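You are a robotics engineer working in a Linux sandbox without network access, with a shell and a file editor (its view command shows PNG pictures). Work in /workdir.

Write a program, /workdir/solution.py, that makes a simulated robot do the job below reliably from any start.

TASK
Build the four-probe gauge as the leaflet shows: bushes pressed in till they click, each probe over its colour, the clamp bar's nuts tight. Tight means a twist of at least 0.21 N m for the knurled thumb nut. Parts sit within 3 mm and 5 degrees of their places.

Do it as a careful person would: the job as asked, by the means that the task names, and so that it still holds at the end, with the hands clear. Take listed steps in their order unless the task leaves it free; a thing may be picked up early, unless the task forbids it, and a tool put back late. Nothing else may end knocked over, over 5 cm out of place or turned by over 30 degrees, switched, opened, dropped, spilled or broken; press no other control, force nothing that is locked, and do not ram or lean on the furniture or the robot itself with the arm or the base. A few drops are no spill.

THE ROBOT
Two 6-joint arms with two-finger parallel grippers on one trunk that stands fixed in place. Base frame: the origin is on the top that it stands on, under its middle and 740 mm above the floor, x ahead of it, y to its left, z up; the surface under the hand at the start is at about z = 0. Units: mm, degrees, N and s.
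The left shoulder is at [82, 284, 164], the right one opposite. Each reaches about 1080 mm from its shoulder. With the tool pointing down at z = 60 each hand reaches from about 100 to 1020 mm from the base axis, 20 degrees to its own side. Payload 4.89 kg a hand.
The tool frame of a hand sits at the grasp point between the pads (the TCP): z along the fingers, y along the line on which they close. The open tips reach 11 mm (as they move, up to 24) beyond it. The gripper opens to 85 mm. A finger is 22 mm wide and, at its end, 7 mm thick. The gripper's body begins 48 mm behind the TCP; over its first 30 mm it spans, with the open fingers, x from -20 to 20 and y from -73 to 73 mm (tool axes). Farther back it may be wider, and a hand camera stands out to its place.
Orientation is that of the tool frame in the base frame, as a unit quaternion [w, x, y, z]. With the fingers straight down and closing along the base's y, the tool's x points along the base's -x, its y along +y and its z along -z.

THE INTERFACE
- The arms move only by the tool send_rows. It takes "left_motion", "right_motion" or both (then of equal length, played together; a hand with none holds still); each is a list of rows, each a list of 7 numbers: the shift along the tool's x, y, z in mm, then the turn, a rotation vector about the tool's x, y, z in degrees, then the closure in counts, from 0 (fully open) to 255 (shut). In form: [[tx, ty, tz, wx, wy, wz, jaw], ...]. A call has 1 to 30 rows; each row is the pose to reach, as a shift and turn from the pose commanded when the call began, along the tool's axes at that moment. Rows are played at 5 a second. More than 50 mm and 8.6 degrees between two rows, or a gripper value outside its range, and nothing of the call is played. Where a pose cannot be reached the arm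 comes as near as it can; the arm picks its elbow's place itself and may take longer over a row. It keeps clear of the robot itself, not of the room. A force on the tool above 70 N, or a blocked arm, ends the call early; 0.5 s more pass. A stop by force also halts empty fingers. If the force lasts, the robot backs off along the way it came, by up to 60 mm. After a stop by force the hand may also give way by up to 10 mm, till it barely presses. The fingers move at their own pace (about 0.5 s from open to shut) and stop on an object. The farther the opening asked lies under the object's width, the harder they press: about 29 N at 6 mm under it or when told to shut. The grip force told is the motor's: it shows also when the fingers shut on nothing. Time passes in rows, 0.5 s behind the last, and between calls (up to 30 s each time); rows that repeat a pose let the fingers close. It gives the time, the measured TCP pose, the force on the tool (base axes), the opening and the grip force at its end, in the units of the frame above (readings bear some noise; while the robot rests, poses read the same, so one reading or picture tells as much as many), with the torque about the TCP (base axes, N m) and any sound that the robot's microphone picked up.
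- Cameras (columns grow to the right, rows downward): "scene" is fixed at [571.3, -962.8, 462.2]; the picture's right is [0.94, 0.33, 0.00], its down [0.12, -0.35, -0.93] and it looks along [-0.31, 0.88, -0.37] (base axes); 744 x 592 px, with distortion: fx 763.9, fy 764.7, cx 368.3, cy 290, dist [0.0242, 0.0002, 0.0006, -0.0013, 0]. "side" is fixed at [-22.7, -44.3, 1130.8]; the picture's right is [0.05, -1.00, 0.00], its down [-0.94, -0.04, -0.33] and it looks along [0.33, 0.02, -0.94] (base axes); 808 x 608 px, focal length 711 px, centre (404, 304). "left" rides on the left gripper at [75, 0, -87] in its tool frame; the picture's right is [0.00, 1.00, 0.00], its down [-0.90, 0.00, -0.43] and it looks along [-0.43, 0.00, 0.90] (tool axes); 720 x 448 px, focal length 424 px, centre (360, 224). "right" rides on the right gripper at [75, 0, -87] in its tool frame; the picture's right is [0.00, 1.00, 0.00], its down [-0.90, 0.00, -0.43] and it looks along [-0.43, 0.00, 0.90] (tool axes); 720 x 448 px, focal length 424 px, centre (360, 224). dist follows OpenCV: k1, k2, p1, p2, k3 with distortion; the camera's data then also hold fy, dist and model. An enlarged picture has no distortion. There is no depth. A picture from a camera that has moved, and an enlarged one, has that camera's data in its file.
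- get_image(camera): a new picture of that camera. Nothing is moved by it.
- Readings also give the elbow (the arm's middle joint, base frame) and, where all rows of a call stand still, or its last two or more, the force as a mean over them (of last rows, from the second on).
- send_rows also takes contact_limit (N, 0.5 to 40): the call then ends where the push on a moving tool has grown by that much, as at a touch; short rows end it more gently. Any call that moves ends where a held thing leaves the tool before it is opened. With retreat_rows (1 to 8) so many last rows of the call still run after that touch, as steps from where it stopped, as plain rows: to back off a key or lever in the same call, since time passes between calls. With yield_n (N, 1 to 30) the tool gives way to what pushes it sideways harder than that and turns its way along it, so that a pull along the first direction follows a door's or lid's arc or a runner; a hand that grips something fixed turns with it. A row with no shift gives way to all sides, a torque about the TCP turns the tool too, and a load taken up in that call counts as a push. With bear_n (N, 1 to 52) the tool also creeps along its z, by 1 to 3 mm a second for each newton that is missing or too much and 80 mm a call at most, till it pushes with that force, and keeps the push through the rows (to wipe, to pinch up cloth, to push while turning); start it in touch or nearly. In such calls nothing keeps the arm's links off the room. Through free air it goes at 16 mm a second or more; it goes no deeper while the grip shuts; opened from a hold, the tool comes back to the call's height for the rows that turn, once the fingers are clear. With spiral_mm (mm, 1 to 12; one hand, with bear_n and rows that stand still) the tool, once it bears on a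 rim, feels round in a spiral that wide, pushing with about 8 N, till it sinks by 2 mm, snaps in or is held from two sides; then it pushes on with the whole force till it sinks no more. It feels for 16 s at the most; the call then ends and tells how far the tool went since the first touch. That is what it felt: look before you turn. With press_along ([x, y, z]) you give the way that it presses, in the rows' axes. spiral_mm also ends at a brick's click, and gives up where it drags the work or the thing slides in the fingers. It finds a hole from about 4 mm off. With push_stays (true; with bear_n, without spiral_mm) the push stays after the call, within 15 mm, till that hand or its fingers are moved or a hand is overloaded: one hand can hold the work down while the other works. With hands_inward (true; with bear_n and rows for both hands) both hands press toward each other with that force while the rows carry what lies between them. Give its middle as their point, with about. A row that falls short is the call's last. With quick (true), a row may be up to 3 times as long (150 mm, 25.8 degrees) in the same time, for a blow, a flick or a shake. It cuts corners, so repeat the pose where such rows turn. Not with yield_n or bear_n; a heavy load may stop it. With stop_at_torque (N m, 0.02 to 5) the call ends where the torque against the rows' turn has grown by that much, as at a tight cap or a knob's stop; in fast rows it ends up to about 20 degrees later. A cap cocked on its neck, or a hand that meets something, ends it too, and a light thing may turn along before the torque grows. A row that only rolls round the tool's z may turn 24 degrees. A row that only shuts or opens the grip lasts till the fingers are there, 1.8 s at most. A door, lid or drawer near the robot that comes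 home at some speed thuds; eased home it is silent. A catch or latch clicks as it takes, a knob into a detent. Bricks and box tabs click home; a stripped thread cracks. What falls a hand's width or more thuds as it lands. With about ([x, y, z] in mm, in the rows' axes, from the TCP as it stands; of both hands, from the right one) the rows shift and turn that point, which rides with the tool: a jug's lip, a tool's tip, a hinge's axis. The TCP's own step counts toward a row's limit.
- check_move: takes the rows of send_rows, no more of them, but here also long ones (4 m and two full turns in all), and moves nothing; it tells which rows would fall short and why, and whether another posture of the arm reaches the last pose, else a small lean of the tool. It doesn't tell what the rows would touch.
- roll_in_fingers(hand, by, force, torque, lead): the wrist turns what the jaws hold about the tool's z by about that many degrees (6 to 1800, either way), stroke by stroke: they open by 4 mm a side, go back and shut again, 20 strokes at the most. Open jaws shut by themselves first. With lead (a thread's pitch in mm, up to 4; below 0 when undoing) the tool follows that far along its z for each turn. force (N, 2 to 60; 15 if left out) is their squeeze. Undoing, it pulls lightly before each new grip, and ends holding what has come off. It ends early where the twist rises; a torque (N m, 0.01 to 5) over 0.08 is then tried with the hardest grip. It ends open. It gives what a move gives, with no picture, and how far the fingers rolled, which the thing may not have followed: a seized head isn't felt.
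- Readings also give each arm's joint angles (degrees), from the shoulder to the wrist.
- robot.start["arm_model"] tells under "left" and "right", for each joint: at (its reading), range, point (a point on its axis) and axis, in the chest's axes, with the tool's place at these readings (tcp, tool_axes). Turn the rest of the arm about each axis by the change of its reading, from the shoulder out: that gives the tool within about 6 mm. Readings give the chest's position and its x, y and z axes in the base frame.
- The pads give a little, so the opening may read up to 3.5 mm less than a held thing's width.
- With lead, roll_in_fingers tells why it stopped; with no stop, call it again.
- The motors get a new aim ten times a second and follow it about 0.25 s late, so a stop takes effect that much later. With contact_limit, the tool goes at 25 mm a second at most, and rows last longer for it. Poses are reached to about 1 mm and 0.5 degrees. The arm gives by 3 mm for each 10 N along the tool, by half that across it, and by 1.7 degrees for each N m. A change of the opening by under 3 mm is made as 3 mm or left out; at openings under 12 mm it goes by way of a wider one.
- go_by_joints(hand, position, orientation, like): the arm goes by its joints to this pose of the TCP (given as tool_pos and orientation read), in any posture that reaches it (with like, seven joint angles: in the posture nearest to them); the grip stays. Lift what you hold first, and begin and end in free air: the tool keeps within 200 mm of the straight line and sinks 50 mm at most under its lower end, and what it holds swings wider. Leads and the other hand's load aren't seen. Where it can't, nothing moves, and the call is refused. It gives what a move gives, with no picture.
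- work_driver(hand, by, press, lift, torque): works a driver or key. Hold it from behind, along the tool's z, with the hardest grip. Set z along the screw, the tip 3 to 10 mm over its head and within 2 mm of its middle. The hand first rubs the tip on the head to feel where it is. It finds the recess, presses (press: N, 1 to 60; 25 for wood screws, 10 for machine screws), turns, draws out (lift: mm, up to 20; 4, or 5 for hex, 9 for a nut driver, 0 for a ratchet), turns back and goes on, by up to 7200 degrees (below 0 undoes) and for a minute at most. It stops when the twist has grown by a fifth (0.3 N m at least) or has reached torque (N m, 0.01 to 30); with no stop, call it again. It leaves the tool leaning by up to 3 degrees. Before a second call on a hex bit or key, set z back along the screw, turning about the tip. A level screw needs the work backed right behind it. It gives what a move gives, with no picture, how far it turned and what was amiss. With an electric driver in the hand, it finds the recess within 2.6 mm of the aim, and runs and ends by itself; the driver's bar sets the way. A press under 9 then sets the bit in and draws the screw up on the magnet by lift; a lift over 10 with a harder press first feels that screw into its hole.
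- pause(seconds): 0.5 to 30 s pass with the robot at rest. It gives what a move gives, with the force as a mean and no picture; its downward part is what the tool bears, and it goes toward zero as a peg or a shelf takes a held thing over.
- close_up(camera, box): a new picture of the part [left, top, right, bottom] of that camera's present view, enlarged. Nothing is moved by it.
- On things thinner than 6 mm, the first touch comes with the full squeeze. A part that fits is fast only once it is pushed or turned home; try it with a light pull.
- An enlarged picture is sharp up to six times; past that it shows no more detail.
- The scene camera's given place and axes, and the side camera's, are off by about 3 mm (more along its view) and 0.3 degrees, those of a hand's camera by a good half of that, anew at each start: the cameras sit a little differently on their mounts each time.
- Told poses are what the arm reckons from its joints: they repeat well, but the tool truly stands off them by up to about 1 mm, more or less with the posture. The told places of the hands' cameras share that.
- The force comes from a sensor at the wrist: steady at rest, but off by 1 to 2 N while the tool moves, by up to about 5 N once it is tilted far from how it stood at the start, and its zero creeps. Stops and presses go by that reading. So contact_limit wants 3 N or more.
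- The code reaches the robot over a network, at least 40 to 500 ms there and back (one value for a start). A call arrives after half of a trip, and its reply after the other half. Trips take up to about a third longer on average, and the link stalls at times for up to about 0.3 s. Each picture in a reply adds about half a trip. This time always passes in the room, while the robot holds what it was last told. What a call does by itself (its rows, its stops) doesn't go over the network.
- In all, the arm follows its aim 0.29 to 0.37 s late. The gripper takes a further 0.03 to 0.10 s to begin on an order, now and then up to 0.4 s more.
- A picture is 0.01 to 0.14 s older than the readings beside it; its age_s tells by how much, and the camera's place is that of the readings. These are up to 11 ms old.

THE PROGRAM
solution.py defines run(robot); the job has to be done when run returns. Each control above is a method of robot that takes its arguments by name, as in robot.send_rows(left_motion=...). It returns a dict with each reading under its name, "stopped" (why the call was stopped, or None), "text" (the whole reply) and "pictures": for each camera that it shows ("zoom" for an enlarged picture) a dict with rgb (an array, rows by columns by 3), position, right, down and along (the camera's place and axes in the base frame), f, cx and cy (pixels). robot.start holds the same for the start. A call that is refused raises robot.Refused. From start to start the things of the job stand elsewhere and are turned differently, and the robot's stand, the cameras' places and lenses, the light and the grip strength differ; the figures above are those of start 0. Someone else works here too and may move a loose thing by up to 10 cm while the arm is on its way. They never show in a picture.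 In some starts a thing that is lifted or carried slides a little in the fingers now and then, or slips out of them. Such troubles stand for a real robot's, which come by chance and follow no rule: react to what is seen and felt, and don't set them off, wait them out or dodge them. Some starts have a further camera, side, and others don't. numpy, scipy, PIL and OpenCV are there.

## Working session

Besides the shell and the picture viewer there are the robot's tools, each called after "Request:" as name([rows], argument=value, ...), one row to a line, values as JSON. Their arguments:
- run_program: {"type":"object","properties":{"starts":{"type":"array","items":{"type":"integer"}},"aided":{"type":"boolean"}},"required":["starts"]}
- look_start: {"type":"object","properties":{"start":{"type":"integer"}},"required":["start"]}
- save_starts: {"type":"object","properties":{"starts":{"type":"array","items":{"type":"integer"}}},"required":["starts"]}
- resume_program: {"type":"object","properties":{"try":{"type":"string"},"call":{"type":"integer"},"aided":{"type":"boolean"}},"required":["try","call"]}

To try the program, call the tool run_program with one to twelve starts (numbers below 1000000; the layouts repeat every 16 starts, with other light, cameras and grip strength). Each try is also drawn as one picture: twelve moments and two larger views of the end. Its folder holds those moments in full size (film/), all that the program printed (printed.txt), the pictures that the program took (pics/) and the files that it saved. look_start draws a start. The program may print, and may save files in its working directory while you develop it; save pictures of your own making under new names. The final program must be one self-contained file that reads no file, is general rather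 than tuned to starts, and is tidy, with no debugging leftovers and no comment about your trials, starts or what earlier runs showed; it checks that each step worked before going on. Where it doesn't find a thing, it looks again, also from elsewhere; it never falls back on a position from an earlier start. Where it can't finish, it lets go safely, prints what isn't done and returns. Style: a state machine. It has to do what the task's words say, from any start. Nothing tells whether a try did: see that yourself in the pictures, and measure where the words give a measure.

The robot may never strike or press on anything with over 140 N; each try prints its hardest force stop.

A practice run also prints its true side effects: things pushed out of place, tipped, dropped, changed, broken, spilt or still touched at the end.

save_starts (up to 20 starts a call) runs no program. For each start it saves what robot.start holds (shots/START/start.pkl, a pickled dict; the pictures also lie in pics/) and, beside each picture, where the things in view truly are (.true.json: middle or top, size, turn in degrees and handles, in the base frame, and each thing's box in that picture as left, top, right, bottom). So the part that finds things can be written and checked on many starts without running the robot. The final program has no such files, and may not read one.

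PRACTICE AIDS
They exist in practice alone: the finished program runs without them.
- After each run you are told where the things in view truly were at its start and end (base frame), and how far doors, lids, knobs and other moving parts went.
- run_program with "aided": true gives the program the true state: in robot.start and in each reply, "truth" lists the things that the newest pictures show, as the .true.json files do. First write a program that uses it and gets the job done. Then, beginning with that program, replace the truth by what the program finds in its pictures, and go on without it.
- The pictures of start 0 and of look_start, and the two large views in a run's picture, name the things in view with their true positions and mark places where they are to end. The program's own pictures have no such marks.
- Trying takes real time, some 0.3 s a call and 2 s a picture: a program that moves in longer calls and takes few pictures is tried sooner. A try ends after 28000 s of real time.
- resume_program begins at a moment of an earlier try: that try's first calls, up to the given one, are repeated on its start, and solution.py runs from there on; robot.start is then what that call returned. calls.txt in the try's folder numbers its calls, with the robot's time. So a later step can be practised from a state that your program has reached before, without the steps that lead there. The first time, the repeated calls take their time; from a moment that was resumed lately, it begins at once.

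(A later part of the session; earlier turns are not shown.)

```bash
cd /workdir; grep -v "fit refit\|STATE choose" runs/015_start7/log.txt | sed 's/: the force on the tool changed.*//' | cut -c1-200 | sed -n '1,150p'
```

```text
[   0     0s] STATE withdraw None
[   2     2s] STATE survey None
[  28    50s] STATE calibrate None
[  37    69s]       fit calibrate q 0.55 moved [-0.3 -0.4 -0.1] 0.1deg frame [325.7 -84.9  -0.3] tilt 0 (err [-0.3  0.1 -0.3] true tilt 0)
[  48    89s]       fit calibrate q 0.57 moved [ 0.9 -0.3 -0.4] 0.2deg frame [326.6 -85.2  -0.7] tilt 0 (err [ 0.6 -0.2 -0.7] true tilt 0)
[  48    93s] mounts [array([ 75.19,   0.47, -90.27]), array([ 74.1 ,   0.13, -87.32])] ['red probe at -60 mm', 'yellow probe at -20 mm', 'green probe at +20 mm', 'blue probe at +60 mm']
[  48    93s] STATE list_parts None
[  48    99s]       part 0.81 bush [194.7 168.9  10.4] tilt 77 (err [-0.5  0.2 -0.5] true tilt 76)
[  48   100s]       part 0.87 bush [402.5 188.1  27.3] tilt 1 (err [ 0.7  0.2 -1.7] true tilt 0)
[  48   101s]       part 0.92 bush [303.9 118.3  27.5] tilt 1 (err [-0.1  0.4 -1.5] true tilt 0)
[  48   102s]       part 0.74 bush [230.2 291.   19.5] tilt 1 (err [ 0.3 -0.  -1.5] true tilt 0)
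[  48   107s]       part 0.74 red probe [240.8 146.   17.7] tilt 82 (err [-1.8  0.4 -0.5] true tilt 83)
[  48   114s]       part 0.78 yellow probe [362.7 251.3  78.7] tilt 2 (err [ 0.7  0.4 -0.3] true tilt 0)
[  48   120s]       part 0.71 green probe [396.1  52.1   8.3] tilt 96 (err [-0.4  0.7 -1.1] true tilt 96)
[  48   129s]       part 0.75 blue probe [363.1 203.4  71.4] tilt 2 (err [ 0.7  1.1 -1.6] true tilt 0)
[  48   136s]       part 0.75 nut [ 319.5 -326.6   18.2] tilt 5 (err [-0.4  0.5  0.2] true tilt 0)
[  48   138s]       part 0.57 nut [ 285.8 -495.     7.5] tilt 138 (err [-0.2 -3.4 -3. ] true tilt 41)
[  48   139s]       part 0.56 nut [70.2 -1.6 16.2] tilt 59 (err [-251.4  326.    -0.9] true tilt 0)
[  48   141s] STATE examine bush at -60 mm
[  54   163s]       part 0.88 bush [196.1 168.7  10.1] tilt 76 (err [ 0.9 -0.  -0.9] true tilt 76)
[  54   163s]       part 0.86 bush [196.2 168.7  10.1] tilt 76 (err [ 0.9 -0.  -0.9] true tilt 76)
[  54   164s]       part 0.82 red probe [242.5 145.6  16.7] tilt 83 (err [ 1.3 -0.2 -1. ] true tilt 83)
[  54   164s]       part 0.71 red probe [242.3 145.5  17.1] tilt 82 (err [-0.5 -0.1 -0.8] true tilt 83)
[  54   164s]       part 0.88 bush [196.1 168.7  10.1] tilt 76 (err [ 0.9 -0.  -0.9] true tilt 76)
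[  54   164s]       part 0.86 bush [196.2 168.7  10.1] tilt 76 (err [ 0.9 -0.  -0.9] true tilt 76)
[  54   164s] STATE pick bush at -60 mm
[  54   165s]       grasp 0.5s left cost 4.4 direct True w 22.0 open 35.0 tilt 41 lean 35 camside False at [ 5.    0.   20.89] tcp [186.49 164.96  28.91]
[  57   170s]       fit pick q 0.69 moved [-0.2  0.2  0.6] 0.7deg bush [195.9 168.9  10.7] tilt 76 (err [ 0.7  0.2 -0.2] true tilt 76)
[  59   173s]     send_rows left {'contact_limit': 6} [186.6, 165.2, 28.8] F [-1.3, 0.5, 3.5] gap 35.3 0.1  
[  61   176s]     send_rows left {'contact_limit': 25} [186.4, 164.9, 68.9] F [-0.9, -0.2, 1.7] gap 22.0 26.5  
[  62   178s] STATE insert bush at -60 mm
[  62   179s] STATE lay_out bush at -60 mm
[  64   186s] TROUBLE the left arm fell short (None)
[  64   186s] STATE recover bush at -60 mm
[  65   191s]     send_rows left {'contact_limit': 25} [185.3, 413.9, 185.5] F [-0.5, -1.1, -1.4] gap 21.2 25.1  
[  65   191s] STATE survey bush at -60 mm
[  90   239s] STATE list_parts bush at -60 mm
[  90   242s]       part 0.88 bush [303.3 118.1  27.2] tilt 0 (err [-0.7  0.1 -1.8] true tilt 0)
[  90   242s]       part 0.90 bush [402.5 188.   26.5] tilt 2 (err [ 0.7  0.1 -2.5] true tilt 0)
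[  90   242s]       part 0.68 bush [230.5 291.   20. ] tilt 1 (err [ 0.5  0.1 -1. ] true tilt 0)
[  90   244s]       part 0.73 red probe [241.  145.7  17.1] tilt 83 (err [ 0.8 -0.1 -0.7] true tilt 83)
[  90   245s]       part 0.32 red probe [ 488.9 -343.8   75.2] tilt 42 (err [ 242.6 -454.6   43.8] true tilt 83)
[  90   245s]       part 0.31 red probe [ 481.2 -278.9   83.2] tilt 61 (err [ 238.4 -383.8   57.6] true tilt 83)
[  90   246s]       part 0.80 yellow probe [363.  251.4  78.2] tilt 1 (err [ 0.2  0.2 -0.8] true tilt 0)
[  90   248s]       part 0.67 green probe [394.   51.9  11.7] tilt 119 (err [-6.8 -3.6 11.7] true tilt 96)
[  90   250s]       part 0.79 blue probe [363.2 203.4  71.2] tilt 2 (err [ 1.   0.6 -1.7] true tilt 0)
[  90   251s]       part 0.78 nut [ 319.3 -326.5   18.6] tilt 5 (err [-0.7  0.7  0.6] true tilt 0)
[  90   252s]       part 0.74 nut [ 285.2 -494.4   13.6] tilt 42 (err [-0.8 -0.   0.1] true tilt 41)
[  90   252s] STATE lay_out bush at -60 mm
[  94   278s]     send_rows left {'contact_limit': 5} [419.3, 430.0, 29.0] F [-0.1, -0.6, 0.7] gap 21.2 25.1  
[  97   282s] STATE examine bush at -60 mm
[ 103   292s]       part 0.89 bush [428.5 414.8  10.2] tilt 75 (err [ 0.3  0.1 -1.8] true tilt 75)
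[ 103   293s]       part 0.79 bush [428.3 415.2  10.6] tilt 75 (err [ 0.1  0.5 -1.4] true tilt 75)
[ 103   293s] STATE pick bush at -60 mm
[ 103   293s]       grasp 0.5s left cost 2.5 direct True w 22.0 open 35.0 tilt 60 lean 15 camside True at [-5.    0.   17.89] tcp [422.   426.07  23.49]
[ 106   299s]       fit pick q 0.84 moved [ 0.  -0.5  0.6] 0.2deg bush [428.5 414.3  10.8] tilt 75 (err [ 0.4 -0.4 -1.2] true tilt 75)
[ 108   302s]     send_rows left {'contact_limit': 6} [422.3, 425.4, 23.4] F [-0.1, -1.2, 0.7] gap 35.3 0.1  
[ 110   306s]     send_rows left {'contact_limit': 25} [421.9, 425.6, 63.5] F [-0.2, -1.3, 0.2] gap 21.2 26.5  
[ 111   308s] STATE insert bush at -60 mm
[ 115   319s]       load [-4.34  0.12 17.14] axis [-0.27 -0.   -0.96] lean 15.5 [0.76] bush [333.2 -66.4 178.4] tilt 0 (err [ 0.2 -0.4 -0.6] true tilt 0)
[ 118   322s]       load [-4.37  0.09 17.27] axis [-0.27 -0.   -0.96] lean 15.6 [0.76] bush [335.  -65.2 178. ] tilt 0 (err [ 1.  -0.2 -1. ] true tilt 0)
[ 121   326s]       load [-4.32  0.11 17.21] axis [-0.27 -0.   -0.96] lean 15.8 [0.77] bush [335.3 -66.  178.7] tilt 0 (err [ 0.3  0.1 -0.3] true tilt 0)
[ 124   330s]       load [-4.34  0.11 17.23] axis [-0.27 -0.   -0.96] lean 15.6 [0.78] bush [335.6 -66.4 103.2] tilt 0 (err [ 0.6 -0.4 -0.8] true tilt 1)
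[ 126   335s]     send_rows left {'contact_limit': 7} [339.2, -58.5, 99.3] F [-0.2, -0.4, -0.5] gap 21.2 27.0  
[ 129   338s] STATE confirm bush at -20 mm
[ 131   340s]       fit depth_in q 0.86 moved [-0.4 -0.7 -0.4] 0.2deg bush [335.3 -66.6  76.4] tilt 0 (err [ 1.3  0.4 -1.6] true tilt 0)
[ 131   340s] STATE press bush at -20 mm
[ 134   347s]     send_rows left {'contact_limit': 34.0} [336.2, -66.5, 104.9] F [-0.6, -0.1, 2.5] gap 0.0 26.9 STOP stopped in row 24 (left hand)
[ 136   350s] STATE examine bush at -60 mm
[ 142   358s]       part 0.75 bush [402.6 188.3  27.2] tilt 1 (err [ 0.6  0.2 -1.8] true tilt 0)
[ 142   358s]       part 0.75 bush [402.6 188.3  27.2] tilt 0 (err [ 0.6  0.2 -1.8] true tilt 0)
[ 142   359s]       part 0.72 blue probe [363.3 203.5  71.7] tilt 0 (err [ 0.3  0.5 -1.3] true tilt 0)
[ 142   359s]       part 0.71 blue probe [363.3 203.5  71.8] tilt 0 (err [ 0.4  0.5 -1.2] true tilt 0)
[ 142   359s]       part 0.75 bush [402.6 188.3  27.2] tilt 1 (err [ 0.6  0.2 -1.8] true tilt 0)
[ 142   360s]       part 0.76 bush [402.6 188.3  27.2] tilt 1 (err [ 0.6  0.2 -1.8] true tilt 0)
[ 142   360s] STATE pick bush at -60 mm
[ 142   361s]       grasp 1.6s left cost 0.3 direct True w 22.0 open 35.0 tilt 0 lean 0 camside False at [ 0.    0.   16.89] tcp [402.61 188.44  44.06]
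[ 145   366s]       fit pick q 0.64 moved [ 0.1 -0.1  0.1] 0.2deg bush [402.7 188.2  27.3] tilt 0 (err [ 0.7  0.2 -1.7] true tilt 0)
[ 147   369s]     send_rows left {'contact_limit': 6} [402.4, 188.4, 43.7] F [-0.5, -0.1, 1.1] gap 35.6 0.0  
[ 149   373s]     send_rows left {'contact_limit': 25} [403.5, 188.0, 84.0] F [-0.3, -0.2, -0.2] gap 21.2 26.4  
[ 150   375s] STATE insert bush at -60 mm
[ 153   380s]       load [ 0.06  0.09 16.31] axis [-0.01  0.   -1.  ] lean 0.6 [0.74] bush [ 319.6 -102.   178.4] tilt 0 (err [ 0.6  0.  -0.6] true tilt 0)
[ 156   384s]       load [-0.    0.11 16.47] axis [-0.01 -0.   -1.  ] lean 0.3 [0.78] bush [ 318.6 -102.6  178. ] tilt 0 (err [ 0.7  0.3 -1. ] true tilt 1)
[ 159   387s]       load [-0.02  0.11 16.55] axis [-0. -0. -1.] lean 0.2 [0.77] bush [ 318.6 -102.8  178.5] tilt 0 (err [ 0.6  0.1 -0.5] true tilt 0)
[ 162   391s]       load [ 0.01  0.07 16.47] axis [-0.01  0.   -1.  ] lean 0.7 [0.68] bush [ 318.7 -102.9  103.5] tilt 0 (err [ 0.7  0.1 -0.5] true tilt 0)
[ 164   397s]     send_rows left {'contact_limit': 7} [318.6, -102.6, 99.0] F [-0.5, -0.1, 1.0] gap 21.2 26.5  
[ 165   398s]     send_rows left {'contact_limit': 9} [318.6, -102.6, 97.9] F [-0.5, -0.4, 0.6] gap 21.2 26.7  
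[ 168   401s] STATE confirm bush at +20 mm
[ 170   403s]       fit depth_in q 0.83 moved [-0.1 -0.6  0.1] 0.3deg bush [ 318.3 -103.    77.2] tilt 0 (err [ 0.3 -0.1 -0.8] true tilt 0)
[ 170   403s] STATE press bush at +20 mm
[ 173   409s]     send_rows left {'contact_limit': 34.0} [318.3, -102.7, 104.9] F [-0.4, -0.2, 2.4] gap 0.0 23.7 STOP stopped in row 23 (left hand)
[ 175   412s] STATE examine bush at -60 mm
[ 181   421s]       part 0.80 bush [230.9 291.   19.1] tilt 1 (err [ 1.   0.  -1.9] true tilt 0)
[ 181   421s]       part 0.80 bush [230.9 291.   19.1] tilt 1 (err [ 1.   0.  -1.9] true tilt 0)
[ 181   421s] STATE pick bush at -60 mm
[ 181   422s]       grasp 0.9s left cost 0.5 direct True w 22.0 open 35.0 tilt 10 lean 10 camside False at [-5.    0.   16.89] tcp [229.4  292.36  36.62]
[ 184   427s]       fit pick q 0.71 moved [-0.  -0.   0.3] 0.6deg bush [230.9 291.   19.4] tilt 1 (err [ 0.9  0.1 -1.6] true tilt 0)
[ 186   430s]     send_rows left {'contact_limit': 6} [229.1, 292.1, 36.6] F [-0.5, -0.2, 1.1] gap 35.3 0.1  
[ 188   434s]     send_rows left {'contact_limit': 25} [229.2, 292.3, 76.0] F [-0.5, -0.1, 0.3] gap 21.6 26.7  
[ 189   435s] STATE insert bush at -60 mm
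[ 192   440s]       load [-5.07  0.08 16.39] axis [ 0.17  0.   -0.99] lean 9.7 [0.64] bush [351.4 -30.  179.3] tilt 0 (err [ 0.4  0.  -0.7] true tilt 1)
[ 195   443s]       load [-5.05  0.14 16.37] axis [ 0.16  0.   -0.99] lean 9.5 [0.52] bush [353.  -30.6 179. ] tilt 0 (err [ 1.   0.4 -1. ] true tilt 1)
[ 198   447s]       load [-5.03  0.07 16.28] axis [ 0.17  0.   -0.99] lean 9.6 [0.68] bush [351.9 -30.2 179.2] tilt 0 (err [ 1.  -0.2 -0.8] true tilt 1)
[ 201   451s]       load [-5.06  0.05 16.42] axis [ 0.17  0.   -0.99] lean 9.6 [0.56] bush [352.2 -30.2 103. ] tilt 0 (err [ 0.2 -0.2 -1. ] true tilt 1)
[ 203   456s]     send_rows left {'contact_limit': 7} [353.2, -28.3, 100.1] F [-0.8, 0.3, 1.1] gap 21.2 26.0  
[ 206   459s] STATE confirm bush at -60 mm
[ 208   461s]       fit depth_in q 0.81 moved [ 0.3  0.1 -0.6] 0.1deg bush [352.3 -30.6  76.4] tilt 0 (err [ 0.3  0.4 -1.6] true tilt 0)
[ 208   461s] STATE press bush at -60 mm
[ 211   468s]     send_rows left {'contact_limit': 34.0} [352.1, -31.1, 104.8] F [-0.7, -0.4, 2.4] gap 0.0 27.6 STOP stopped in row 23 (left hand)
[ 213   470s] STATE examine bush at +60 mm
[ 219   478s]       part 0.77 bush [304.8 118.1  26.9] tilt 1 (err [ 0.8 -0.1 -2.1] true tilt 0)
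[ 219   478s]       part 0.75 bush [304.8 118.   26.8] tilt 2 (err [ 0.8 -0.3 -2.2] true tilt 0)
[ 219   478s] STATE pick bush at +60 mm
[ 219   480s]       grasp 2.1s left cost 0.2 direct True w 22.0 open 35.0 tilt 1 lean 0 camside False at [-5.    0.   16.89] tcp [309.83 118.4   43.76]
[ 223   488s]       fit pick q 0.68 moved [-0.6 -0.3  1. ] 1.2deg bush [304.2 117.7  27.8] tilt 1 (err [ 0.3 -0.3 -1.2] true tilt 0)
[ 225   491s]     send_rows left {'contact_limit': 6} [309.7, 118.5, 44.3] F [-0.1, -0.5, 1.1] gap 34.9 0.1  
[ 227   495s]     send_rows left {'contact_limit': 25} [309.6, 117.8, 83.9] F [-0.3, -0.3, 0.0] gap 21.6 26.8  
[ 228   498s] STATE insert bush at +60 mm
[ 231   503s]       load [-5.19 -0.03 16.64] axis [-0.01  0.   -1.  ] lean 0.6 [0.78] bush [ 301.4 -139.4  177.8] tilt 0 (err [ 0.4 -0.3 -1.2] true tilt 1)
[ 234   506s]       load [-5.14 -0.02 16.58] axis [-0.02  0.   -1.  ] lean 1.0 [0.75] bush [ 302.  -139.   102.5] tilt 0 (err [ 0.   0.  -0.5] true tilt 1)
[ 236   511s]     send_rows left {'contact_limit': 7} [306.4, -136.4, 99.3] F [-0.9, -0.5, 0.9] gap 21.6 26.7  
[ 237   512s]     send_rows left {'contact_limit': 9} [306.4, -136.4, 98.2] F [-0.8, -0.3, 0.9] gap 21.6 26.9  
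[ 240   515s] STATE confirm bush at +60 mm
[ 242   517s]       fit depth_in q 0.87 moved [-0.7 -0.7 -0. ] 0.5deg bush [ 301.6 -139.5   76.7] tilt 0 (err [ 0.5 -0.5 -1.3] true tilt 0)
[ 242   517s] STATE press bush at +60 mm
[ 245   525s]     send_rows left {'contact_limit': 34.0} [302.7, -139.0, 104.9] F [0.0, 0.0, 2.5] gap 0.0 23.6 STOP stopped in row 24 (left hand)
[ 247   528s] STATE examine yellow probe at -20 mm
[ 253   536s]       part 0.79 yellow probe [363.7 251.4  77.5] tilt 1 (err [ 1.2  0.4 -1.5] true tilt 0)
[ 253   536s]       part 0.81 yellow probe [363.8 251.4  77.5] tilt 1 (err [ 1.2  0.4 -1.5] true tilt 0)
[ 253   537s]       part 0.72 blue probe [363.8 203.   70.9] tilt 0 (err [ 0.9 -0.  -2.1] true tilt 0)
[ 253   537s]       part 0.72 blue probe [363.8 203.   70.9] tilt 0 (err [ 0.9 -0.  -2.1] true tilt 0)
[ 253   538s]       part 0.79 yellow probe [363.7 251.4  77.5] tilt 1 (err [ 1.2  0.4 -1.5] true tilt 0)
[ 253   538s]       part 0.79 yellow probe [363.8 251.4  77.5] tilt 1 (err [ 1.2  0.4 -1.5] true tilt 0)
[ 253   538s] STATE pick yellow probe at -20 mm
[ 253   541s]       grasp 2.7s left cost 0.2 direct True w 18.0 open 31.0 tilt 0 lean 1 camside False at [-0.01  0.   17.07] tcp [363.74 251.44  94.55]
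[ 256   547s]       fit pick q 0.74 moved [-0.1  0.   0.1] 0.6deg yellow probe [363.6 251.4  77.6] tilt 0 (err [ 0.7  0.4 -1.4] true tilt 0)
[ 258   551s]     send_rows left {'contact_limit': 6} [363.6, 251.6, 94.3] F [-0.2, -0.2, 1.5] gap 31.7 0.1  
[ 260   555s]     send_rows left {'contact_limit': 25} [363.9, 251.8, 134.3] F [-0.3, -0.5, 0.0] gap 18.0 25.5  
[ 261   557s] STATE insert yellow probe at -20 mm
[ 266   563s]       load [-0.68  0.12 16.85] axis [-0.01 -0.   -1.  ] lean 0.8 [0.78] yellow probe [336.5 -66.6 228. ] tilt 1 (err [ 0.8 -0.4 -0.9] true tilt 1)
[ 271   568s]       load [-0.68  0.1  16.85] axis [-0.02 -0.   -1.  ] lean 0.9 [0.59] yellow probe [334.6 -66.7 228.7] tilt 0 (err [ 0.5  0.3 -1.3] true tilt 1)
[ 276   573s]       load [-0.57  0.13 16.67] axis [-0.01 -0.   -1.  ] lean 0.8 [0.79] yellow probe [334.5 -66.6 229.2] tilt 0 (err [ 0.4  0.4 -1.8] true tilt 1)
[ 281   579s]       load [-0.63  0.12 16.77] axis [-0.01 -0.   -1.  ] lean 0.9 [0.77] yellow probe [334.6 -67.3 162.4] tilt 0 (err [ 0.5 -0.3 -1.6] true tilt 1)
[ 283   584s]     send_rows left {'contact_limit': 7} [334.2, -67.9, 159.0] F [-0.5, -0.2, 1.0] gap 18.0 26.3  
[ 284   592s]     send_rows left {'contact_limit': 9} [334.2, -67.7, 107.1] F [1.8, 2.6, 2.3] gap 18.0 25.7  
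[ 287   595s] STATE confirm yellow probe at -20 mm
[ 289   597s]       fit depth_in q 0.59 moved [ 0.3  0.4 -1.6] 0.9deg yellow probe [334.4 -66.8  88.7] tilt 1 (err [ 0.7  0.6 -1.3] true tilt 0)
[ 289   597s] STATE examine blue probe at +60 mm
[ 295   608s]       part 0.77 blue probe [363.5 203.2  71.3] tilt 0 (err [ 0.4  0.3 -1.7] true tilt 0)
[ 295   608s]       part 0.80 blue probe [363.5 203.2  71.3] tilt 0 (err [ 0.6  0.  -1.7] true tilt 0)
```

View /workdir/runs/015_start7/film.png

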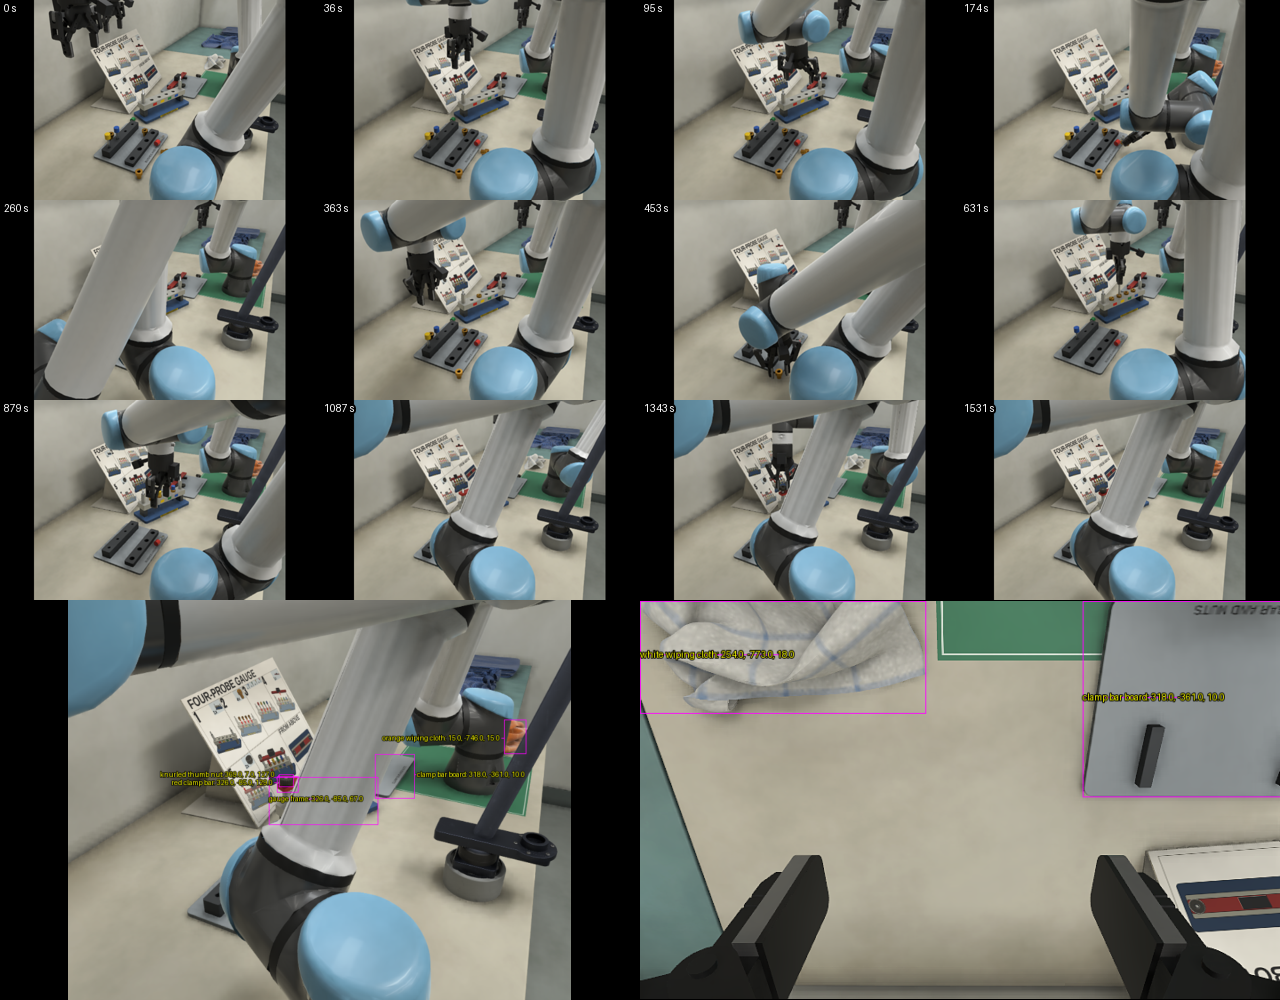

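```bash
cd /workdir && for s in 1 5 6 7; do echo == $s; grep "HEARD\|contact_limit': 34\|contact_limit': 40" runs/015_start$s/log.txt | sed 's/: the force on the tool changed.*HEARD/ HEARD/' | cut -c1-220; done
```

```text
== 1
[  80   229s]     send_rows left {'contact_limit': 34.0} [314.9, -32.2, 104.6] F [0.2, -0.2, 1.3] gap 0.0 21.9 STOP stopped in row 24 (left hand) HEARD snap
[ 119   307s]     send_rows left {'contact_limit': 34.0} [300.4, -69.2, 104.8] F [-0.2, 0.2, 0.5] gap 0.0 24.0 STOP stopped in row 25 (left hand) HEARD snap
[ 152   365s]     send_rows left {'contact_limit': 34.0} [286.2, -106.3, 104.7] F [0.0, -0.3, 1.1] gap 0.0 28.8 STOP stopped in row 24 (left hand) HEARD snap
[ 233   512s]     send_rows left {'contact_limit': 34.0} [271.5, -142.8, 104.6] F [0.0, 0.1, 0.9] gap 0.0 28.3 STOP stopped in row 25 (left hand) HEARD snap
== 5
[  84   248s]     send_rows left {'contact_limit': 34.0} [212.0, -94.5, 105.1] F [1.1, -0.6, 1.6] gap 0.0 21.0 STOP stopped in row 22 (left hand) HEARD snap
[ 117   317s]     send_rows left {'contact_limit': 34.0} [251.0, -87.4, 105.1] F [1.1, -0.9, 2.2] gap 0.0 19.5 STOP stopped in row 22 (left hand) HEARD snap
[ 156   382s]     send_rows left {'contact_limit': 34.0} [291.5, -81.9, 105.2] F [1.2, -0.3, 2.0] gap 0.0 22.0 STOP stopped in row 22 (left hand) HEARD snap
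[ 195   445s]     send_rows left {'contact_limit': 34.0} [329.4, -76.5, 105.0] F [0.1, -0.2, 1.7] gap 0.0 19.6 STOP stopped in row 22 (left hand) HEARD snap
== 6
[ 103   287s]     send_rows left {'contact_limit': 34.0} [364.0, -21.4, 104.5] F [0.4, -0.7, 0.9] gap 0.0 19.7 STOP stopped in row 24 (left hand) HEARD snap
[ 140   357s]     send_rows left {'contact_limit': 34.0} [361.2, -61.4, 104.4] F [0.5, -0.2, 1.0] gap 0.0 19.1 STOP stopped in row 23 (left hand) HEARD snap
[ 172   408s]     send_rows left {'contact_limit': 34.0} [366.2, 17.7, 104.5] F [0.5, 0.1, 0.9] gap 0.0 23.8 STOP stopped in row 23 (left hand) HEARD snap
[ 205   461s]     send_rows left {'contact_limit': 34.0} [358.1, -100.8, 104.5] F [0.9, 0.1, 1.2] gap 0.0 18.8 STOP stopped in row 23 (left hand) HEARD snap
== 7
[ 134   347s]     send_rows left {'contact_limit': 34.0} [336.2, -66.5, 104.9] F [-0.6, -0.1, 2.5] gap 0.0 26.9 STOP stopped in row 24 (left hand) HEARD snap
[ 173   409s]     send_rows left {'contact_limit': 34.0} [318.3, -102.7, 104.9] F [-0.4, -0.2, 2.4] gap 0.0 23.7 STOP stopped in row 23 (left hand) HEARD snap
[ 211   468s]     send_rows left {'contact_limit': 34.0} [352.1, -31.1, 104.8] F [-0.7, -0.4, 2.4] gap 0.0 27.6 STOP stopped in row 23 (left hand) HEARD snap
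[ 245   525s]     send_rows left {'contact_limit': 34.0} [302.7, -139.0, 104.9] F [0.0, 0.0, 2.5] gap 0.0 23.6 STOP stopped in row 24 (left hand) HEARD snap
[ 390   761s]     send_rows left {'contact_limit': 12} [300.9, -98.3, 108.1] F [3.6, -2.1, 4.5] gap 17.6 24.5  HEARD pop
```

```bash
cd /workdir && for s in 1 5 6 7; do echo == $s; grep "roll_in\|rolled\|STATE tighten\|TROUBLE\|depth_in.* nut" runs/015_start$s/log.txt | sed 's/: the force on the tool changed.*HEARD/ HEARD/' | cut -c1-220; done
```

```text
== 1
[ 407   819s] TROUBLE the frame is not where it was
[ 540  1076s]       fit depth_in q 0.86 moved [-0.2  0.4  7.6] 1.6deg nut [330.9   7.3 136.6] tilt 2 (err [ 0.   0.3 -0.4] true tilt 0)
[ 540  1076s]       fit depth_in q 0.89 moved [-0.1  0.4  4.1] 1.6deg nut [331.    7.3 136.9] tilt 2 (err [ 0.1  0.3 -0.1] true tilt 0)
[ 540  1076s]       fit depth_in q 0.87 moved [-0.1  0.4  0.5] 1.5deg nut [331.    7.3 137. ] tilt 2 (err [0.1 0.3 0. ] true tilt 0)
[ 540  1076s] STATE tighten nut at -102 mm
[ 544  1140s]     roll_in_fingers left {'hand': 'left', 'by': 1800.0, 'torque': 0.3, 'lead': 1.25} [331.1, 7.2, 150.7] F [0.4, -0.4, -0.2] gap 42.0 0.2  
[ 544  1140s]        rolled 950.0 6
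[ 545  1207s]     roll_in_fingers left {'hand': 'left', 'by': 1800.0, 'torque': 0.3, 'lead': 1.25} [331.2, 7.2, 147.7] F [1.1, -0.3, 0.0] gap 41.6 0.0  
[ 545  1207s]        rolled 900.0 6
[ 546  1254s]     roll_in_fingers left {'hand': 'left', 'by': 950.3999999999951, 'torque': 0.3, 'lead': 1.25} [330.7, 7.3, 146.7] F [1.0, -0.3, -0.1] gap 41.2 0.1 STOP the twist at the wrist rose to the torque asked for 
[ 546  1254s]        rolled 304.0 4
[ 580  1337s]       fit depth_in q 0.90 moved [0.1 0.4 5.9] 1.3deg nut [ 254.1 -180.8  135.5] tilt 1 (err [ 0.1  1.1 -1.5] true tilt 0)
[ 580  1337s]       fit depth_in q 0.89 moved [0.  0.2 2.3] 1.4deg nut [ 254.1 -180.9  135.7] tilt 1 (err [ 0.   1.  -1.3] true tilt 0)
[ 580  1338s]       fit depth_in q 0.90 moved [ 0.   0.2 -1.3] 1.5deg nut [ 254.  -181.   135.8] tilt 1 (err [ 0.   0.9 -1.2] true tilt 0)
[ 580  1338s] STATE tighten nut at +102 mm
[ 584  1418s]     roll_in_fingers right {'hand': 'right', 'by': 1800.0, 'torque': 0.3, 'lead': 1.25} [254.6, -182.4, 149.5] F [0.7, 0.5, 0.4] gap 42.0 0.0  
[ 584  1418s]        rolled 1100.0 7
[ 585  1496s]     roll_in_fingers right {'hand': 'right', 'by': 1141.288054697744, 'torque': 0.3, 'lead': 1.25} [253.1, -182.3, 146.1] F [0.6, 0.2, 0.4] gap 42.0 0.1  
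[ 585  1496s]        rolled 900.0 6
[ 586  1527s]     roll_in_fingers right {'hand': 'right', 'by': 162.08805469774234, 'torque': 0.3, 'lead': 1.25} [253.3, -181.7, 145.4] F [0.6, 0.2, 0.4] gap 42.0 0.0  
[ 586  1527s]        rolled 162.0 3
[ 587  1528s] TROUBLE the nut at +102 mm did not come tight
[ 614  1565s]       fit depth_in q 0.51 moved [ 0.3 -0.5 -4.7] 0.3deg nut [ 254.3 -182.1  127. ] tilt 0 (err [ 0.2 -0.1 -3. ] true tilt 0)
[ 614  1565s]       fit depth_in q 0.49 moved [ 0.2 -0.4 -7.8] 0.3deg nut [ 254.2 -182.1  127.6] tilt 0 (err [ 0.2 -0.1 -2.4] true tilt 0)
[ 614  1565s]       fit depth_in q 0.49 moved [  0.   -0.4 -10.5] 0.8deg nut [ 254.  -182.1  128.7] tilt 1 (err [ 0.  -0.  -1.3] true tilt 0)
[ 618  1572s]       fit depth_in q 0.53 moved [-0.4 -0.2 -2.2] 2.1deg nut [ 253.8 -181.9  129.6] tilt 2 (err [-0.2  0.1 -0.4] true tilt 0)
[ 618  1572s]       fit depth_in q 0.54 moved [-0.4 -0.3 -6. ] 2.2deg nut [ 253.8 -182.   129.5] tilt 2 (err [-0.2  0.1 -0.5] true tilt 0)
[ 618  1572s]       fit depth_in q 0.25 moved [-0.2  0.3 -1.2] 1.9deg nut [ 254.  -181.4  138.1] tilt 2 (err [-0.1  0.6  8.1] true tilt 0)
[ 618  1572s] STATE tighten nut at +102 mm
[ 622  1599s]     roll_in_fingers left {'hand': 'left', 'by': 720.0, 'torque': 0.3, 'lead': 1.25} [254.3, -181.4, 149.6] F [0.6, -0.1, -0.3] gap 41.2 0.1 STOP the twist at the wrist rose to the torque asked for 
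[ 622  1599s]        rolled 28.0 2
[ 631  1615s]       fit depth_in q 0.72 moved [-0.3  0.2 -1.6] 2.0deg nut [330.    7.3 129.3] tilt 2 (err [-1.   0.2  0.3] true tilt 0)
[ 631  1616s]       fit depth_in q 0.19 moved [-0.5  0.3 -1.1] 1.3deg nut [329.8   7.4 133.6] tilt 1 (err [-1.2  0.4  4.6] true tilt 0)
[ 631  1616s]       fit depth_in q 0.21 moved [-0.6  0.2 -0.2] 0.3deg nut [329.7   7.3 138.2] tilt 0 (err [-1.3  0.3  9.2] true tilt 0)
[ 631  1616s]       fit depth_in q 0.65 moved [-0.4 -0.1 -2. ] 1.7deg nut [ 252.8 -181.9  129. ] tilt 2 (err [-1.2  0.1 -0. ] true tilt 0)
[ 631  1616s]       fit depth_in q 0.60 moved [-0.3 -0.2 -5.1] 2.3deg nut [ 252.9 -182.   129.5] tilt 2 (err [-1.  -0.   0.5] true tilt 0)
[ 631  1616s]       fit depth_in q 0.14 moved [ 0.3 -0.1  0.2] 1.1deg nut [ 253.5 -182.   138.6] tilt 1 (err [-0.5  0.   9.6] true tilt 0)
== 5
[ 440   880s]       fit depth_in q 0.10 moved [-0.4  0.  -3.1] 0.2deg nut [169.2 -99.2 126.3] tilt 0 (err [ -0.8  -0.2 -10.7] true tilt 0)
[ 440   880s]       fit depth_in q 0.80 moved [ 0.2 -0.7  2.8] 1.4deg nut [169.8 -99.9 135.9] tilt 1 (err [-0.2 -0.9 -1.1] true tilt 0)
[ 440   880s]       fit depth_in q 0.81 moved [ 0.2 -0.6 -0.7] 1.5deg nut [169.9 -99.8 136.2] tilt 2 (err [-0.1 -0.7 -0.8] true tilt 0)
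[ 440   880s] STATE tighten nut at +102 mm
[ 444   945s]     roll_in_fingers right {'hand': 'right', 'by': 1800.0, 'torque': 0.3, 'lead': 1.25} [169.5, -99.8, 151.4] F [0.1, 0.0, -0.3] gap 42.0 0.1  
[ 444   945s]        rolled 940.0 6
[ 445  1015s]     roll_in_fingers right {'hand': 'right', 'by': 1800.0, 'torque': 0.3, 'lead': 1.25} [169.6, -99.9, 149.3] F [0.4, -0.2, 0.0] gap 41.6 0.2  
[ 445  1015s]        rolled 900.0 6
[ 446  1063s]     roll_in_fingers right {'hand': 'right', 'by': 1230.3657507955777, 'torque': 0.3, 'lead': 1.25} [169.6, -100.1, 148.5] F [0.1, -0.7, -0.2] gap 41.6 0.1 STOP the twist at the wrist rose to the torque aske
[ 446  1063s]        rolled 307.0 4
[ 479  1131s]       fit depth_in q 0.10 moved [ 0.  -0.7 -2.6] 0.2deg nut [371.1 -71.5 126.7] tilt 0 (err [ -0.9  -0.5 -10.3] true tilt 0)
[ 479  1131s]       fit depth_in q 0.80 moved [0.5 0.6 2.6] 1.4deg nut [371.5 -70.2 135.7] tilt 1 (err [-0.5  0.7 -1.3] true tilt 0)
[ 479  1131s]       fit depth_in q 0.83 moved [ 0.4  0.4 -0.8] 1.6deg nut [371.4 -70.5 136.1] tilt 2 (err [-0.6  0.5 -0.9] true tilt 0)
[ 479  1131s] STATE tighten nut at -102 mm
[ 483  1213s]     roll_in_fingers right {'hand': 'right', 'by': 1800.0, 'torque': 0.3, 'lead': 1.25} [371.0, -70.8, 149.6] F [0.4, -0.4, 0.0] gap 42.0 0.0  
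[ 483  1213s]        rolled 1090.0 7
[ 484  1305s]     roll_in_fingers right {'hand': 'right', 'by': 1337.0059218071838, 'torque': 0.3, 'lead': 1.25} [371.1, -71.2, 146.3] F [0.1, -0.7, -0.2] gap 42.4 0.1  
[ 484  1305s]        rolled 900.0 6
[ 485  1353s]     roll_in_fingers right {'hand': 'right', 'by': 386.6059218071887, 'torque': 0.3, 'lead': 1.25} [371.3, -71.0, 146.0] F [0.8, -0.5, -0.2] gap 41.6 0.0 STOP the twist at the wrist rose to the torque asked 
[ 485  1353s]        rolled 217.0 4
[ 492  1368s]       fit depth_in q 0.60 moved [ 0.1  0.2 -0.6] 1.5deg nut [371.3 -71.  128.8] tilt 1 (err [ 0.2  0.1 -0.2] true tilt 0)
[ 492  1368s]       fit depth_in q 0.42 moved [ 0.6 -0.6 -2.3] 3.6deg nut [371.8 -71.8 130.8] tilt 4 (err [ 0.9 -0.9  1.8] true tilt 0)
[ 492  1368s]       fit depth_in q 0.26 moved [ 0.9 -1.1 -3.2] 2.7deg nut [372.1 -72.3 133.6] tilt 3 (err [ 1.2 -1.4  4.6] true tilt 0)
[ 492  1368s]       fit depth_in q 0.62 moved [-0.2 -0.1 -0.1] 1.1deg nut [ 169.1 -100.7  129.2] tilt 1 (err [ 0.2 -0.7  0.2] true tilt 0)
[ 492  1368s]       fit depth_in q 0.27 moved [-0.2 -0.5 -0.8] 2.0deg nut [ 169.1 -101.1  132.3] tilt 2 (err [ 0.1 -1.1  3.3] true tilt 0)
[ 492  1368s]       fit depth_in q 0.20 moved [-0.8 -0.5 -2.1] 1.9deg nut [ 168.6 -101.1  134.8] tilt 2 (err [-0.5 -1.2  5.8] true tilt 0)
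== 6
[ 298   611s] TROUBLE the red probe is not where it was
[ 469   913s] TROUBLE the nut is not where it was
[ 528  1009s]       fit depth_in q 0.64 moved [ 0.3 -0.6  3.2] 2.1deg nut [ 356.1 -143.4  133.5] tilt 2 (err [ 1.1 -0.4 -3.5] true tilt 0)
[ 528  1009s]       fit depth_in q 0.63 moved [ 0.2 -0.6 -0.2] 2.1deg nut [ 356.1 -143.4  133.8] tilt 2 (err [ 1.  -0.4 -3.2] true tilt 0)
[ 528  1009s]       fit depth_in q 0.65 moved [ 0.2 -0.6 -3.5] 1.9deg nut [ 356.1 -143.3  134.2] tilt 2 (err [ 1.  -0.3 -2.8] true tilt 0)
[ 528  1009s] STATE tighten nut at -102 mm
[ 532  1081s]     roll_in_fingers right {'hand': 'right', 'by': 1800.0, 'torque': 0.3, 'lead': 1.25} [356.1, -143.3, 148.2] F [-0.5, -0.5, 0.5] gap 41.2 0.0  
[ 532  1081s]        rolled 1030.0 7
[ 533  1134s]     roll_in_fingers right {'hand': 'right', 'by': 619.6868356853665, 'torque': 0.3, 'lead': 1.25} [355.9, -143.2, 146.5] F [-0.1, -0.1, 0.5] gap 41.2 0.1  
[ 533  1134s]        rolled 620.0 5
[ 534  1135s] TROUBLE the nut at -102 mm did not come tight
[ 561  1170s]       fit depth_in q 0.74 moved [ 0.  -1.  -1.1] 1.8deg nut [ 354.1 -143.   130.1] tilt 2 (err [-0.9  1.1 -0.9] true tilt 0)
[ 561  1170s]       fit depth_in q 0.73 moved [ 0.  -0.9 -4.6] 1.9deg nut [ 354.1 -142.8  130.3] tilt 2 (err [-0.9  1.3 -0.7] true tilt 0)
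[ 561  1170s]       fit depth_in q 0.18 moved [ 0.1  0.1 -0.6] 0.5deg nut [ 354.2 -141.8  138.1] tilt 1 (err [-0.8  2.2  7.1] true tilt 0)
[ 561  1170s] STATE tighten nut at -102 mm
[ 565  1235s]     roll_in_fingers left {'hand': 'left', 'by': 720.0, 'torque': 0.3, 'lead': 1.25} [354.0, -143.0, 147.8] F [0.2, 0.4, 0.0] gap 42.4 0.0 STOP the twist at the wrist rose to the torque asked for 
[ 565  1235s]        rolled 531.0 6
[ 600  1319s]       fit depth_in q 0.87 moved [-0.3 -0.2  3.9] 1.1deg nut [371.   59.9 134.3] tilt 1 (err [ 1.  -0.  -2.7] true tilt 0)
[ 600  1319s]       fit depth_in q 0.88 moved [-0.3 -0.1  0.4] 1.1deg nut [371.   60.  134.6] tilt 1 (err [ 1.   0.  -2.4] true tilt 0)
[ 600  1319s]       fit depth_in q 0.85 moved [-0.2  0.  -3. ] 1.3deg nut [371.1  60.1 134.9] tilt 1 (err [ 1.1  0.2 -2.1] true tilt 0)
[ 600  1319s] STATE tighten nut at +102 mm
[ 604  1406s]     roll_in_fingers right {'hand': 'right', 'by': 1800.0, 'torque': 0.3, 'lead': 1.25} [370.3, 60.0, 148.8] F [0.4, -0.5, 0.8] gap 41.2 0.1  
[ 604  1406s]        rolled 950.0 6
[ 605  1488s]     roll_in_fingers right {'hand': 'right', 'by': 760.001494631284, 'torque': 0.3, 'lead': 1.25} [370.0, 60.6, 145.8] F [0.2, -0.7, 0.5] gap 41.2 0.1  
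[ 605  1488s]        rolled 760.0 6
[ 606  1490s] TROUBLE the nut at +102 mm did not come tight
[ 633  1524s]       fit depth_in q 0.55 moved [ 0.6 -0.3 -3.3] 0.5deg nut [368.5  59.9 128.5] tilt 0 (err [-0.6 -0.1 -2.5] true tilt 0)
[ 633  1524s]       fit depth_in q 0.56 moved [ 0.5 -0.3 -6.7] 0.2deg nut [368.4  59.9 128.9] tilt 0 (err [-0.6 -0.1 -2.1] true tilt 0)
[ 633  1524s]       fit depth_in q 0.56 moved [ 0.5 -0.3 -9.9] 0.1deg nut [368.3  59.9 129.4] tilt 0 (err [-0.7 -0.1 -1.6] true tilt 0)
[ 633  1524s] STATE tighten nut at +102 mm
[ 637  1586s]     roll_in_fingers left {'hand': 'left', 'by': 720.0, 'torque': 0.3, 'lead': 1.25} [368.6, 60.0, 148.1] F [-0.2, 0.0, -0.2] gap 41.6 0.0 STOP the twist at the wrist rose to the torque asked for 
[ 637  1586s]        rolled 482.0 5
[ 645  1602s]       fit depth_in q 0.64 moved [-0.1 -0.4 -2.4] 2.4deg nut [ 355.5 -143.3  128.2] tilt 2 (err [ 0.5  0.8 -0.8] true tilt 0)
[ 645  1602s]       fit depth_in q 0.56 moved [ 0.  -0.4 -5.6] 2.7deg nut [ 355.7 -143.3  128.7] tilt 3 (err [ 0.7  0.7 -0.3] true tilt 0)
[ 645  1602s]       fit depth_in q 0.21 moved [-0.7 -0.1 -0. ] 2.3deg nut [ 354.9 -143.1  138.1] tilt 2 (err [-0.1  0.8  9.1] true tilt 0)
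[ 645  1602s]       fit depth_in q 0.67 moved [-0.1  0.3 -2. ] 2.3deg nut [370.   60.8 128.5] tilt 2 (err [ 1.   0.8 -0.5] true tilt 0)
[ 645  1602s]       fit depth_in q 0.19 moved [0.1 0.3 0.2] 0.7deg nut [370.2  60.8 134.5] tilt 1 (err [1.2 0.8 5.5] true tilt 0)
[ 645  1602s]       fit depth_in q 0.19 moved [ 0.3  0.2 -1.3] 0.5deg nut [370.4  60.7 136.8] tilt 1 (err [1.4 0.7 7.8] true tilt 0)
== 7
[  64   186s] TROUBLE the left arm fell short (None)
[ 512   973s]       fit depth_in q 0.69 moved [-0.1 -0.6  5.3] 1.7deg nut [ 282.6 -177.9  135.1] tilt 2 (err [-0.4  0.1 -1.9] true tilt 0)
[ 512   974s]       fit depth_in q 0.67 moved [-0.1 -0.5  1.9] 2.1deg nut [ 282.6 -177.8  135.4] tilt 2 (err [-0.4  0.2 -1.6] true tilt 0)
[ 512   974s]       fit depth_in q 0.69 moved [-0.  -0.4 -1.6] 2.1deg nut [ 282.6 -177.7  135.7] tilt 2 (err [-0.4  0.4 -1.3] true tilt 0)
[ 512   974s] STATE tighten nut at +102 mm
[ 516  1042s]     roll_in_fingers right {'hand': 'right', 'by': 1800.0, 'torque': 0.3, 'lead': 1.25} [282.1, -177.7, 149.7] F [-0.5, 0.3, -0.9] gap 41.0 0.1  
[ 516  1042s]        rolled 950.0 6
[ 517  1112s]     roll_in_fingers right {'hand': 'right', 'by': 1297.646471922305, 'torque': 0.3, 'lead': 1.25} [282.2, -177.5, 146.4] F [-0.7, 0.6, -0.7] gap 41.0 0.1  
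[ 517  1112s]        rolled 900.0 6
[ 518  1155s]     roll_in_fingers right {'hand': 'right', 'by': 347.24647192230987, 'torque': 0.3, 'lead': 1.25} [282.3, -177.5, 145.1] F [-0.3, 0.8, -0.3] gap 41.0 0.0 STOP the twist at the wrist rose to the torque aske
[ 518  1155s]        rolled 295.0 4
[ 552  1224s]       fit depth_in q 0.11 moved [ 0.2 -0.1  2. ] 0.7deg nut [369.3   6.2 131.8] tilt 1 (err [ 0.3 -0.8 -5.2] true tilt 0)
[ 552  1224s]       fit depth_in q 0.76 moved [-0.1  0.4  2.7] 1.7deg nut [369.    6.7 136.2] tilt 2 (err [-0.  -0.4 -0.8] true tilt 0)
[ 552  1224s]       fit depth_in q 0.77 moved [-0.   0.2 -0.8] 1.9deg nut [369.1   6.6 136.5] tilt 2 (err [ 0.1 -0.5 -0.5] true tilt 0)
[ 552  1224s] STATE tighten nut at -102 mm
[ 556  1320s]     roll_in_fingers right {'hand': 'right', 'by': 1800.0, 'torque': 0.3, 'lead': 1.25} [368.8, 6.8, 150.3] F [-0.5, 1.4, -0.5] gap 41.0 0.1  
[ 556  1320s]        rolled 1130.0 7
[ 557  1401s]     roll_in_fingers right {'hand': 'right', 'by': 1327.2046389065663, 'torque': 0.3, 'lead': 1.25} [368.9, 7.1, 146.8] F [-0.6, 0.9, 0.0] gap 41.0 0.1  
[ 557  1401s]        rolled 900.0 6
[ 558  1436s]     roll_in_fingers right {'hand': 'right', 'by': 319.2046389065663, 'torque': 0.3, 'lead': 1.25} [368.5, 7.3, 146.1] F [-0.2, 0.6, -0.8] gap 41.0 0.1 STOP the twist at the wrist rose to the torque asked fo
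[ 558  1436s]        rolled 127.0 3
[ 565  1449s]       fit depth_in q 0.61 moved [ 0.7  0.7 -0.6] 2.2deg nut [368.9   7.5 128.9] tilt 2 (err [-0.2  0.5 -0.1] true tilt 0)
[ 565  1449s]       fit depth_in q 0.60 moved [ 0.7  0.8 -4.4] 2.0deg nut [368.8   7.5 128.9] tilt 2 (err [-0.2  0.5 -0.1] true tilt 0)
[ 565  1449s]       fit depth_in q 0.18 moved [ 1.6  0.5 -1.3] 0.6deg nut [369.7   7.3 135.7] tilt 1 (err [0.7 0.3 6.7] true tilt 0)
[ 565  1449s]       fit depth_in q 0.53 moved [ 0.1 -0.2 -0.5] 0.7deg nut [ 281.9 -178.3  129.1] tilt 1 (err [-0.1 -0.2  0.1] true tilt 0)
[ 565  1449s]       fit depth_in q 0.53 moved [ 0.  -0.2 -3.9] 1.1deg nut [ 281.8 -178.3  129.3] tilt 1 (err [-0.2 -0.2  0.3] true tilt 0)
[ 565  1449s]       fit depth_in q 0.43 moved [-1.4 -0.7 -4.3] 2.1deg nut [ 280.3 -178.8  132.8] tilt 2 (err [-1.6 -0.7  3.8] true tilt 0)
```

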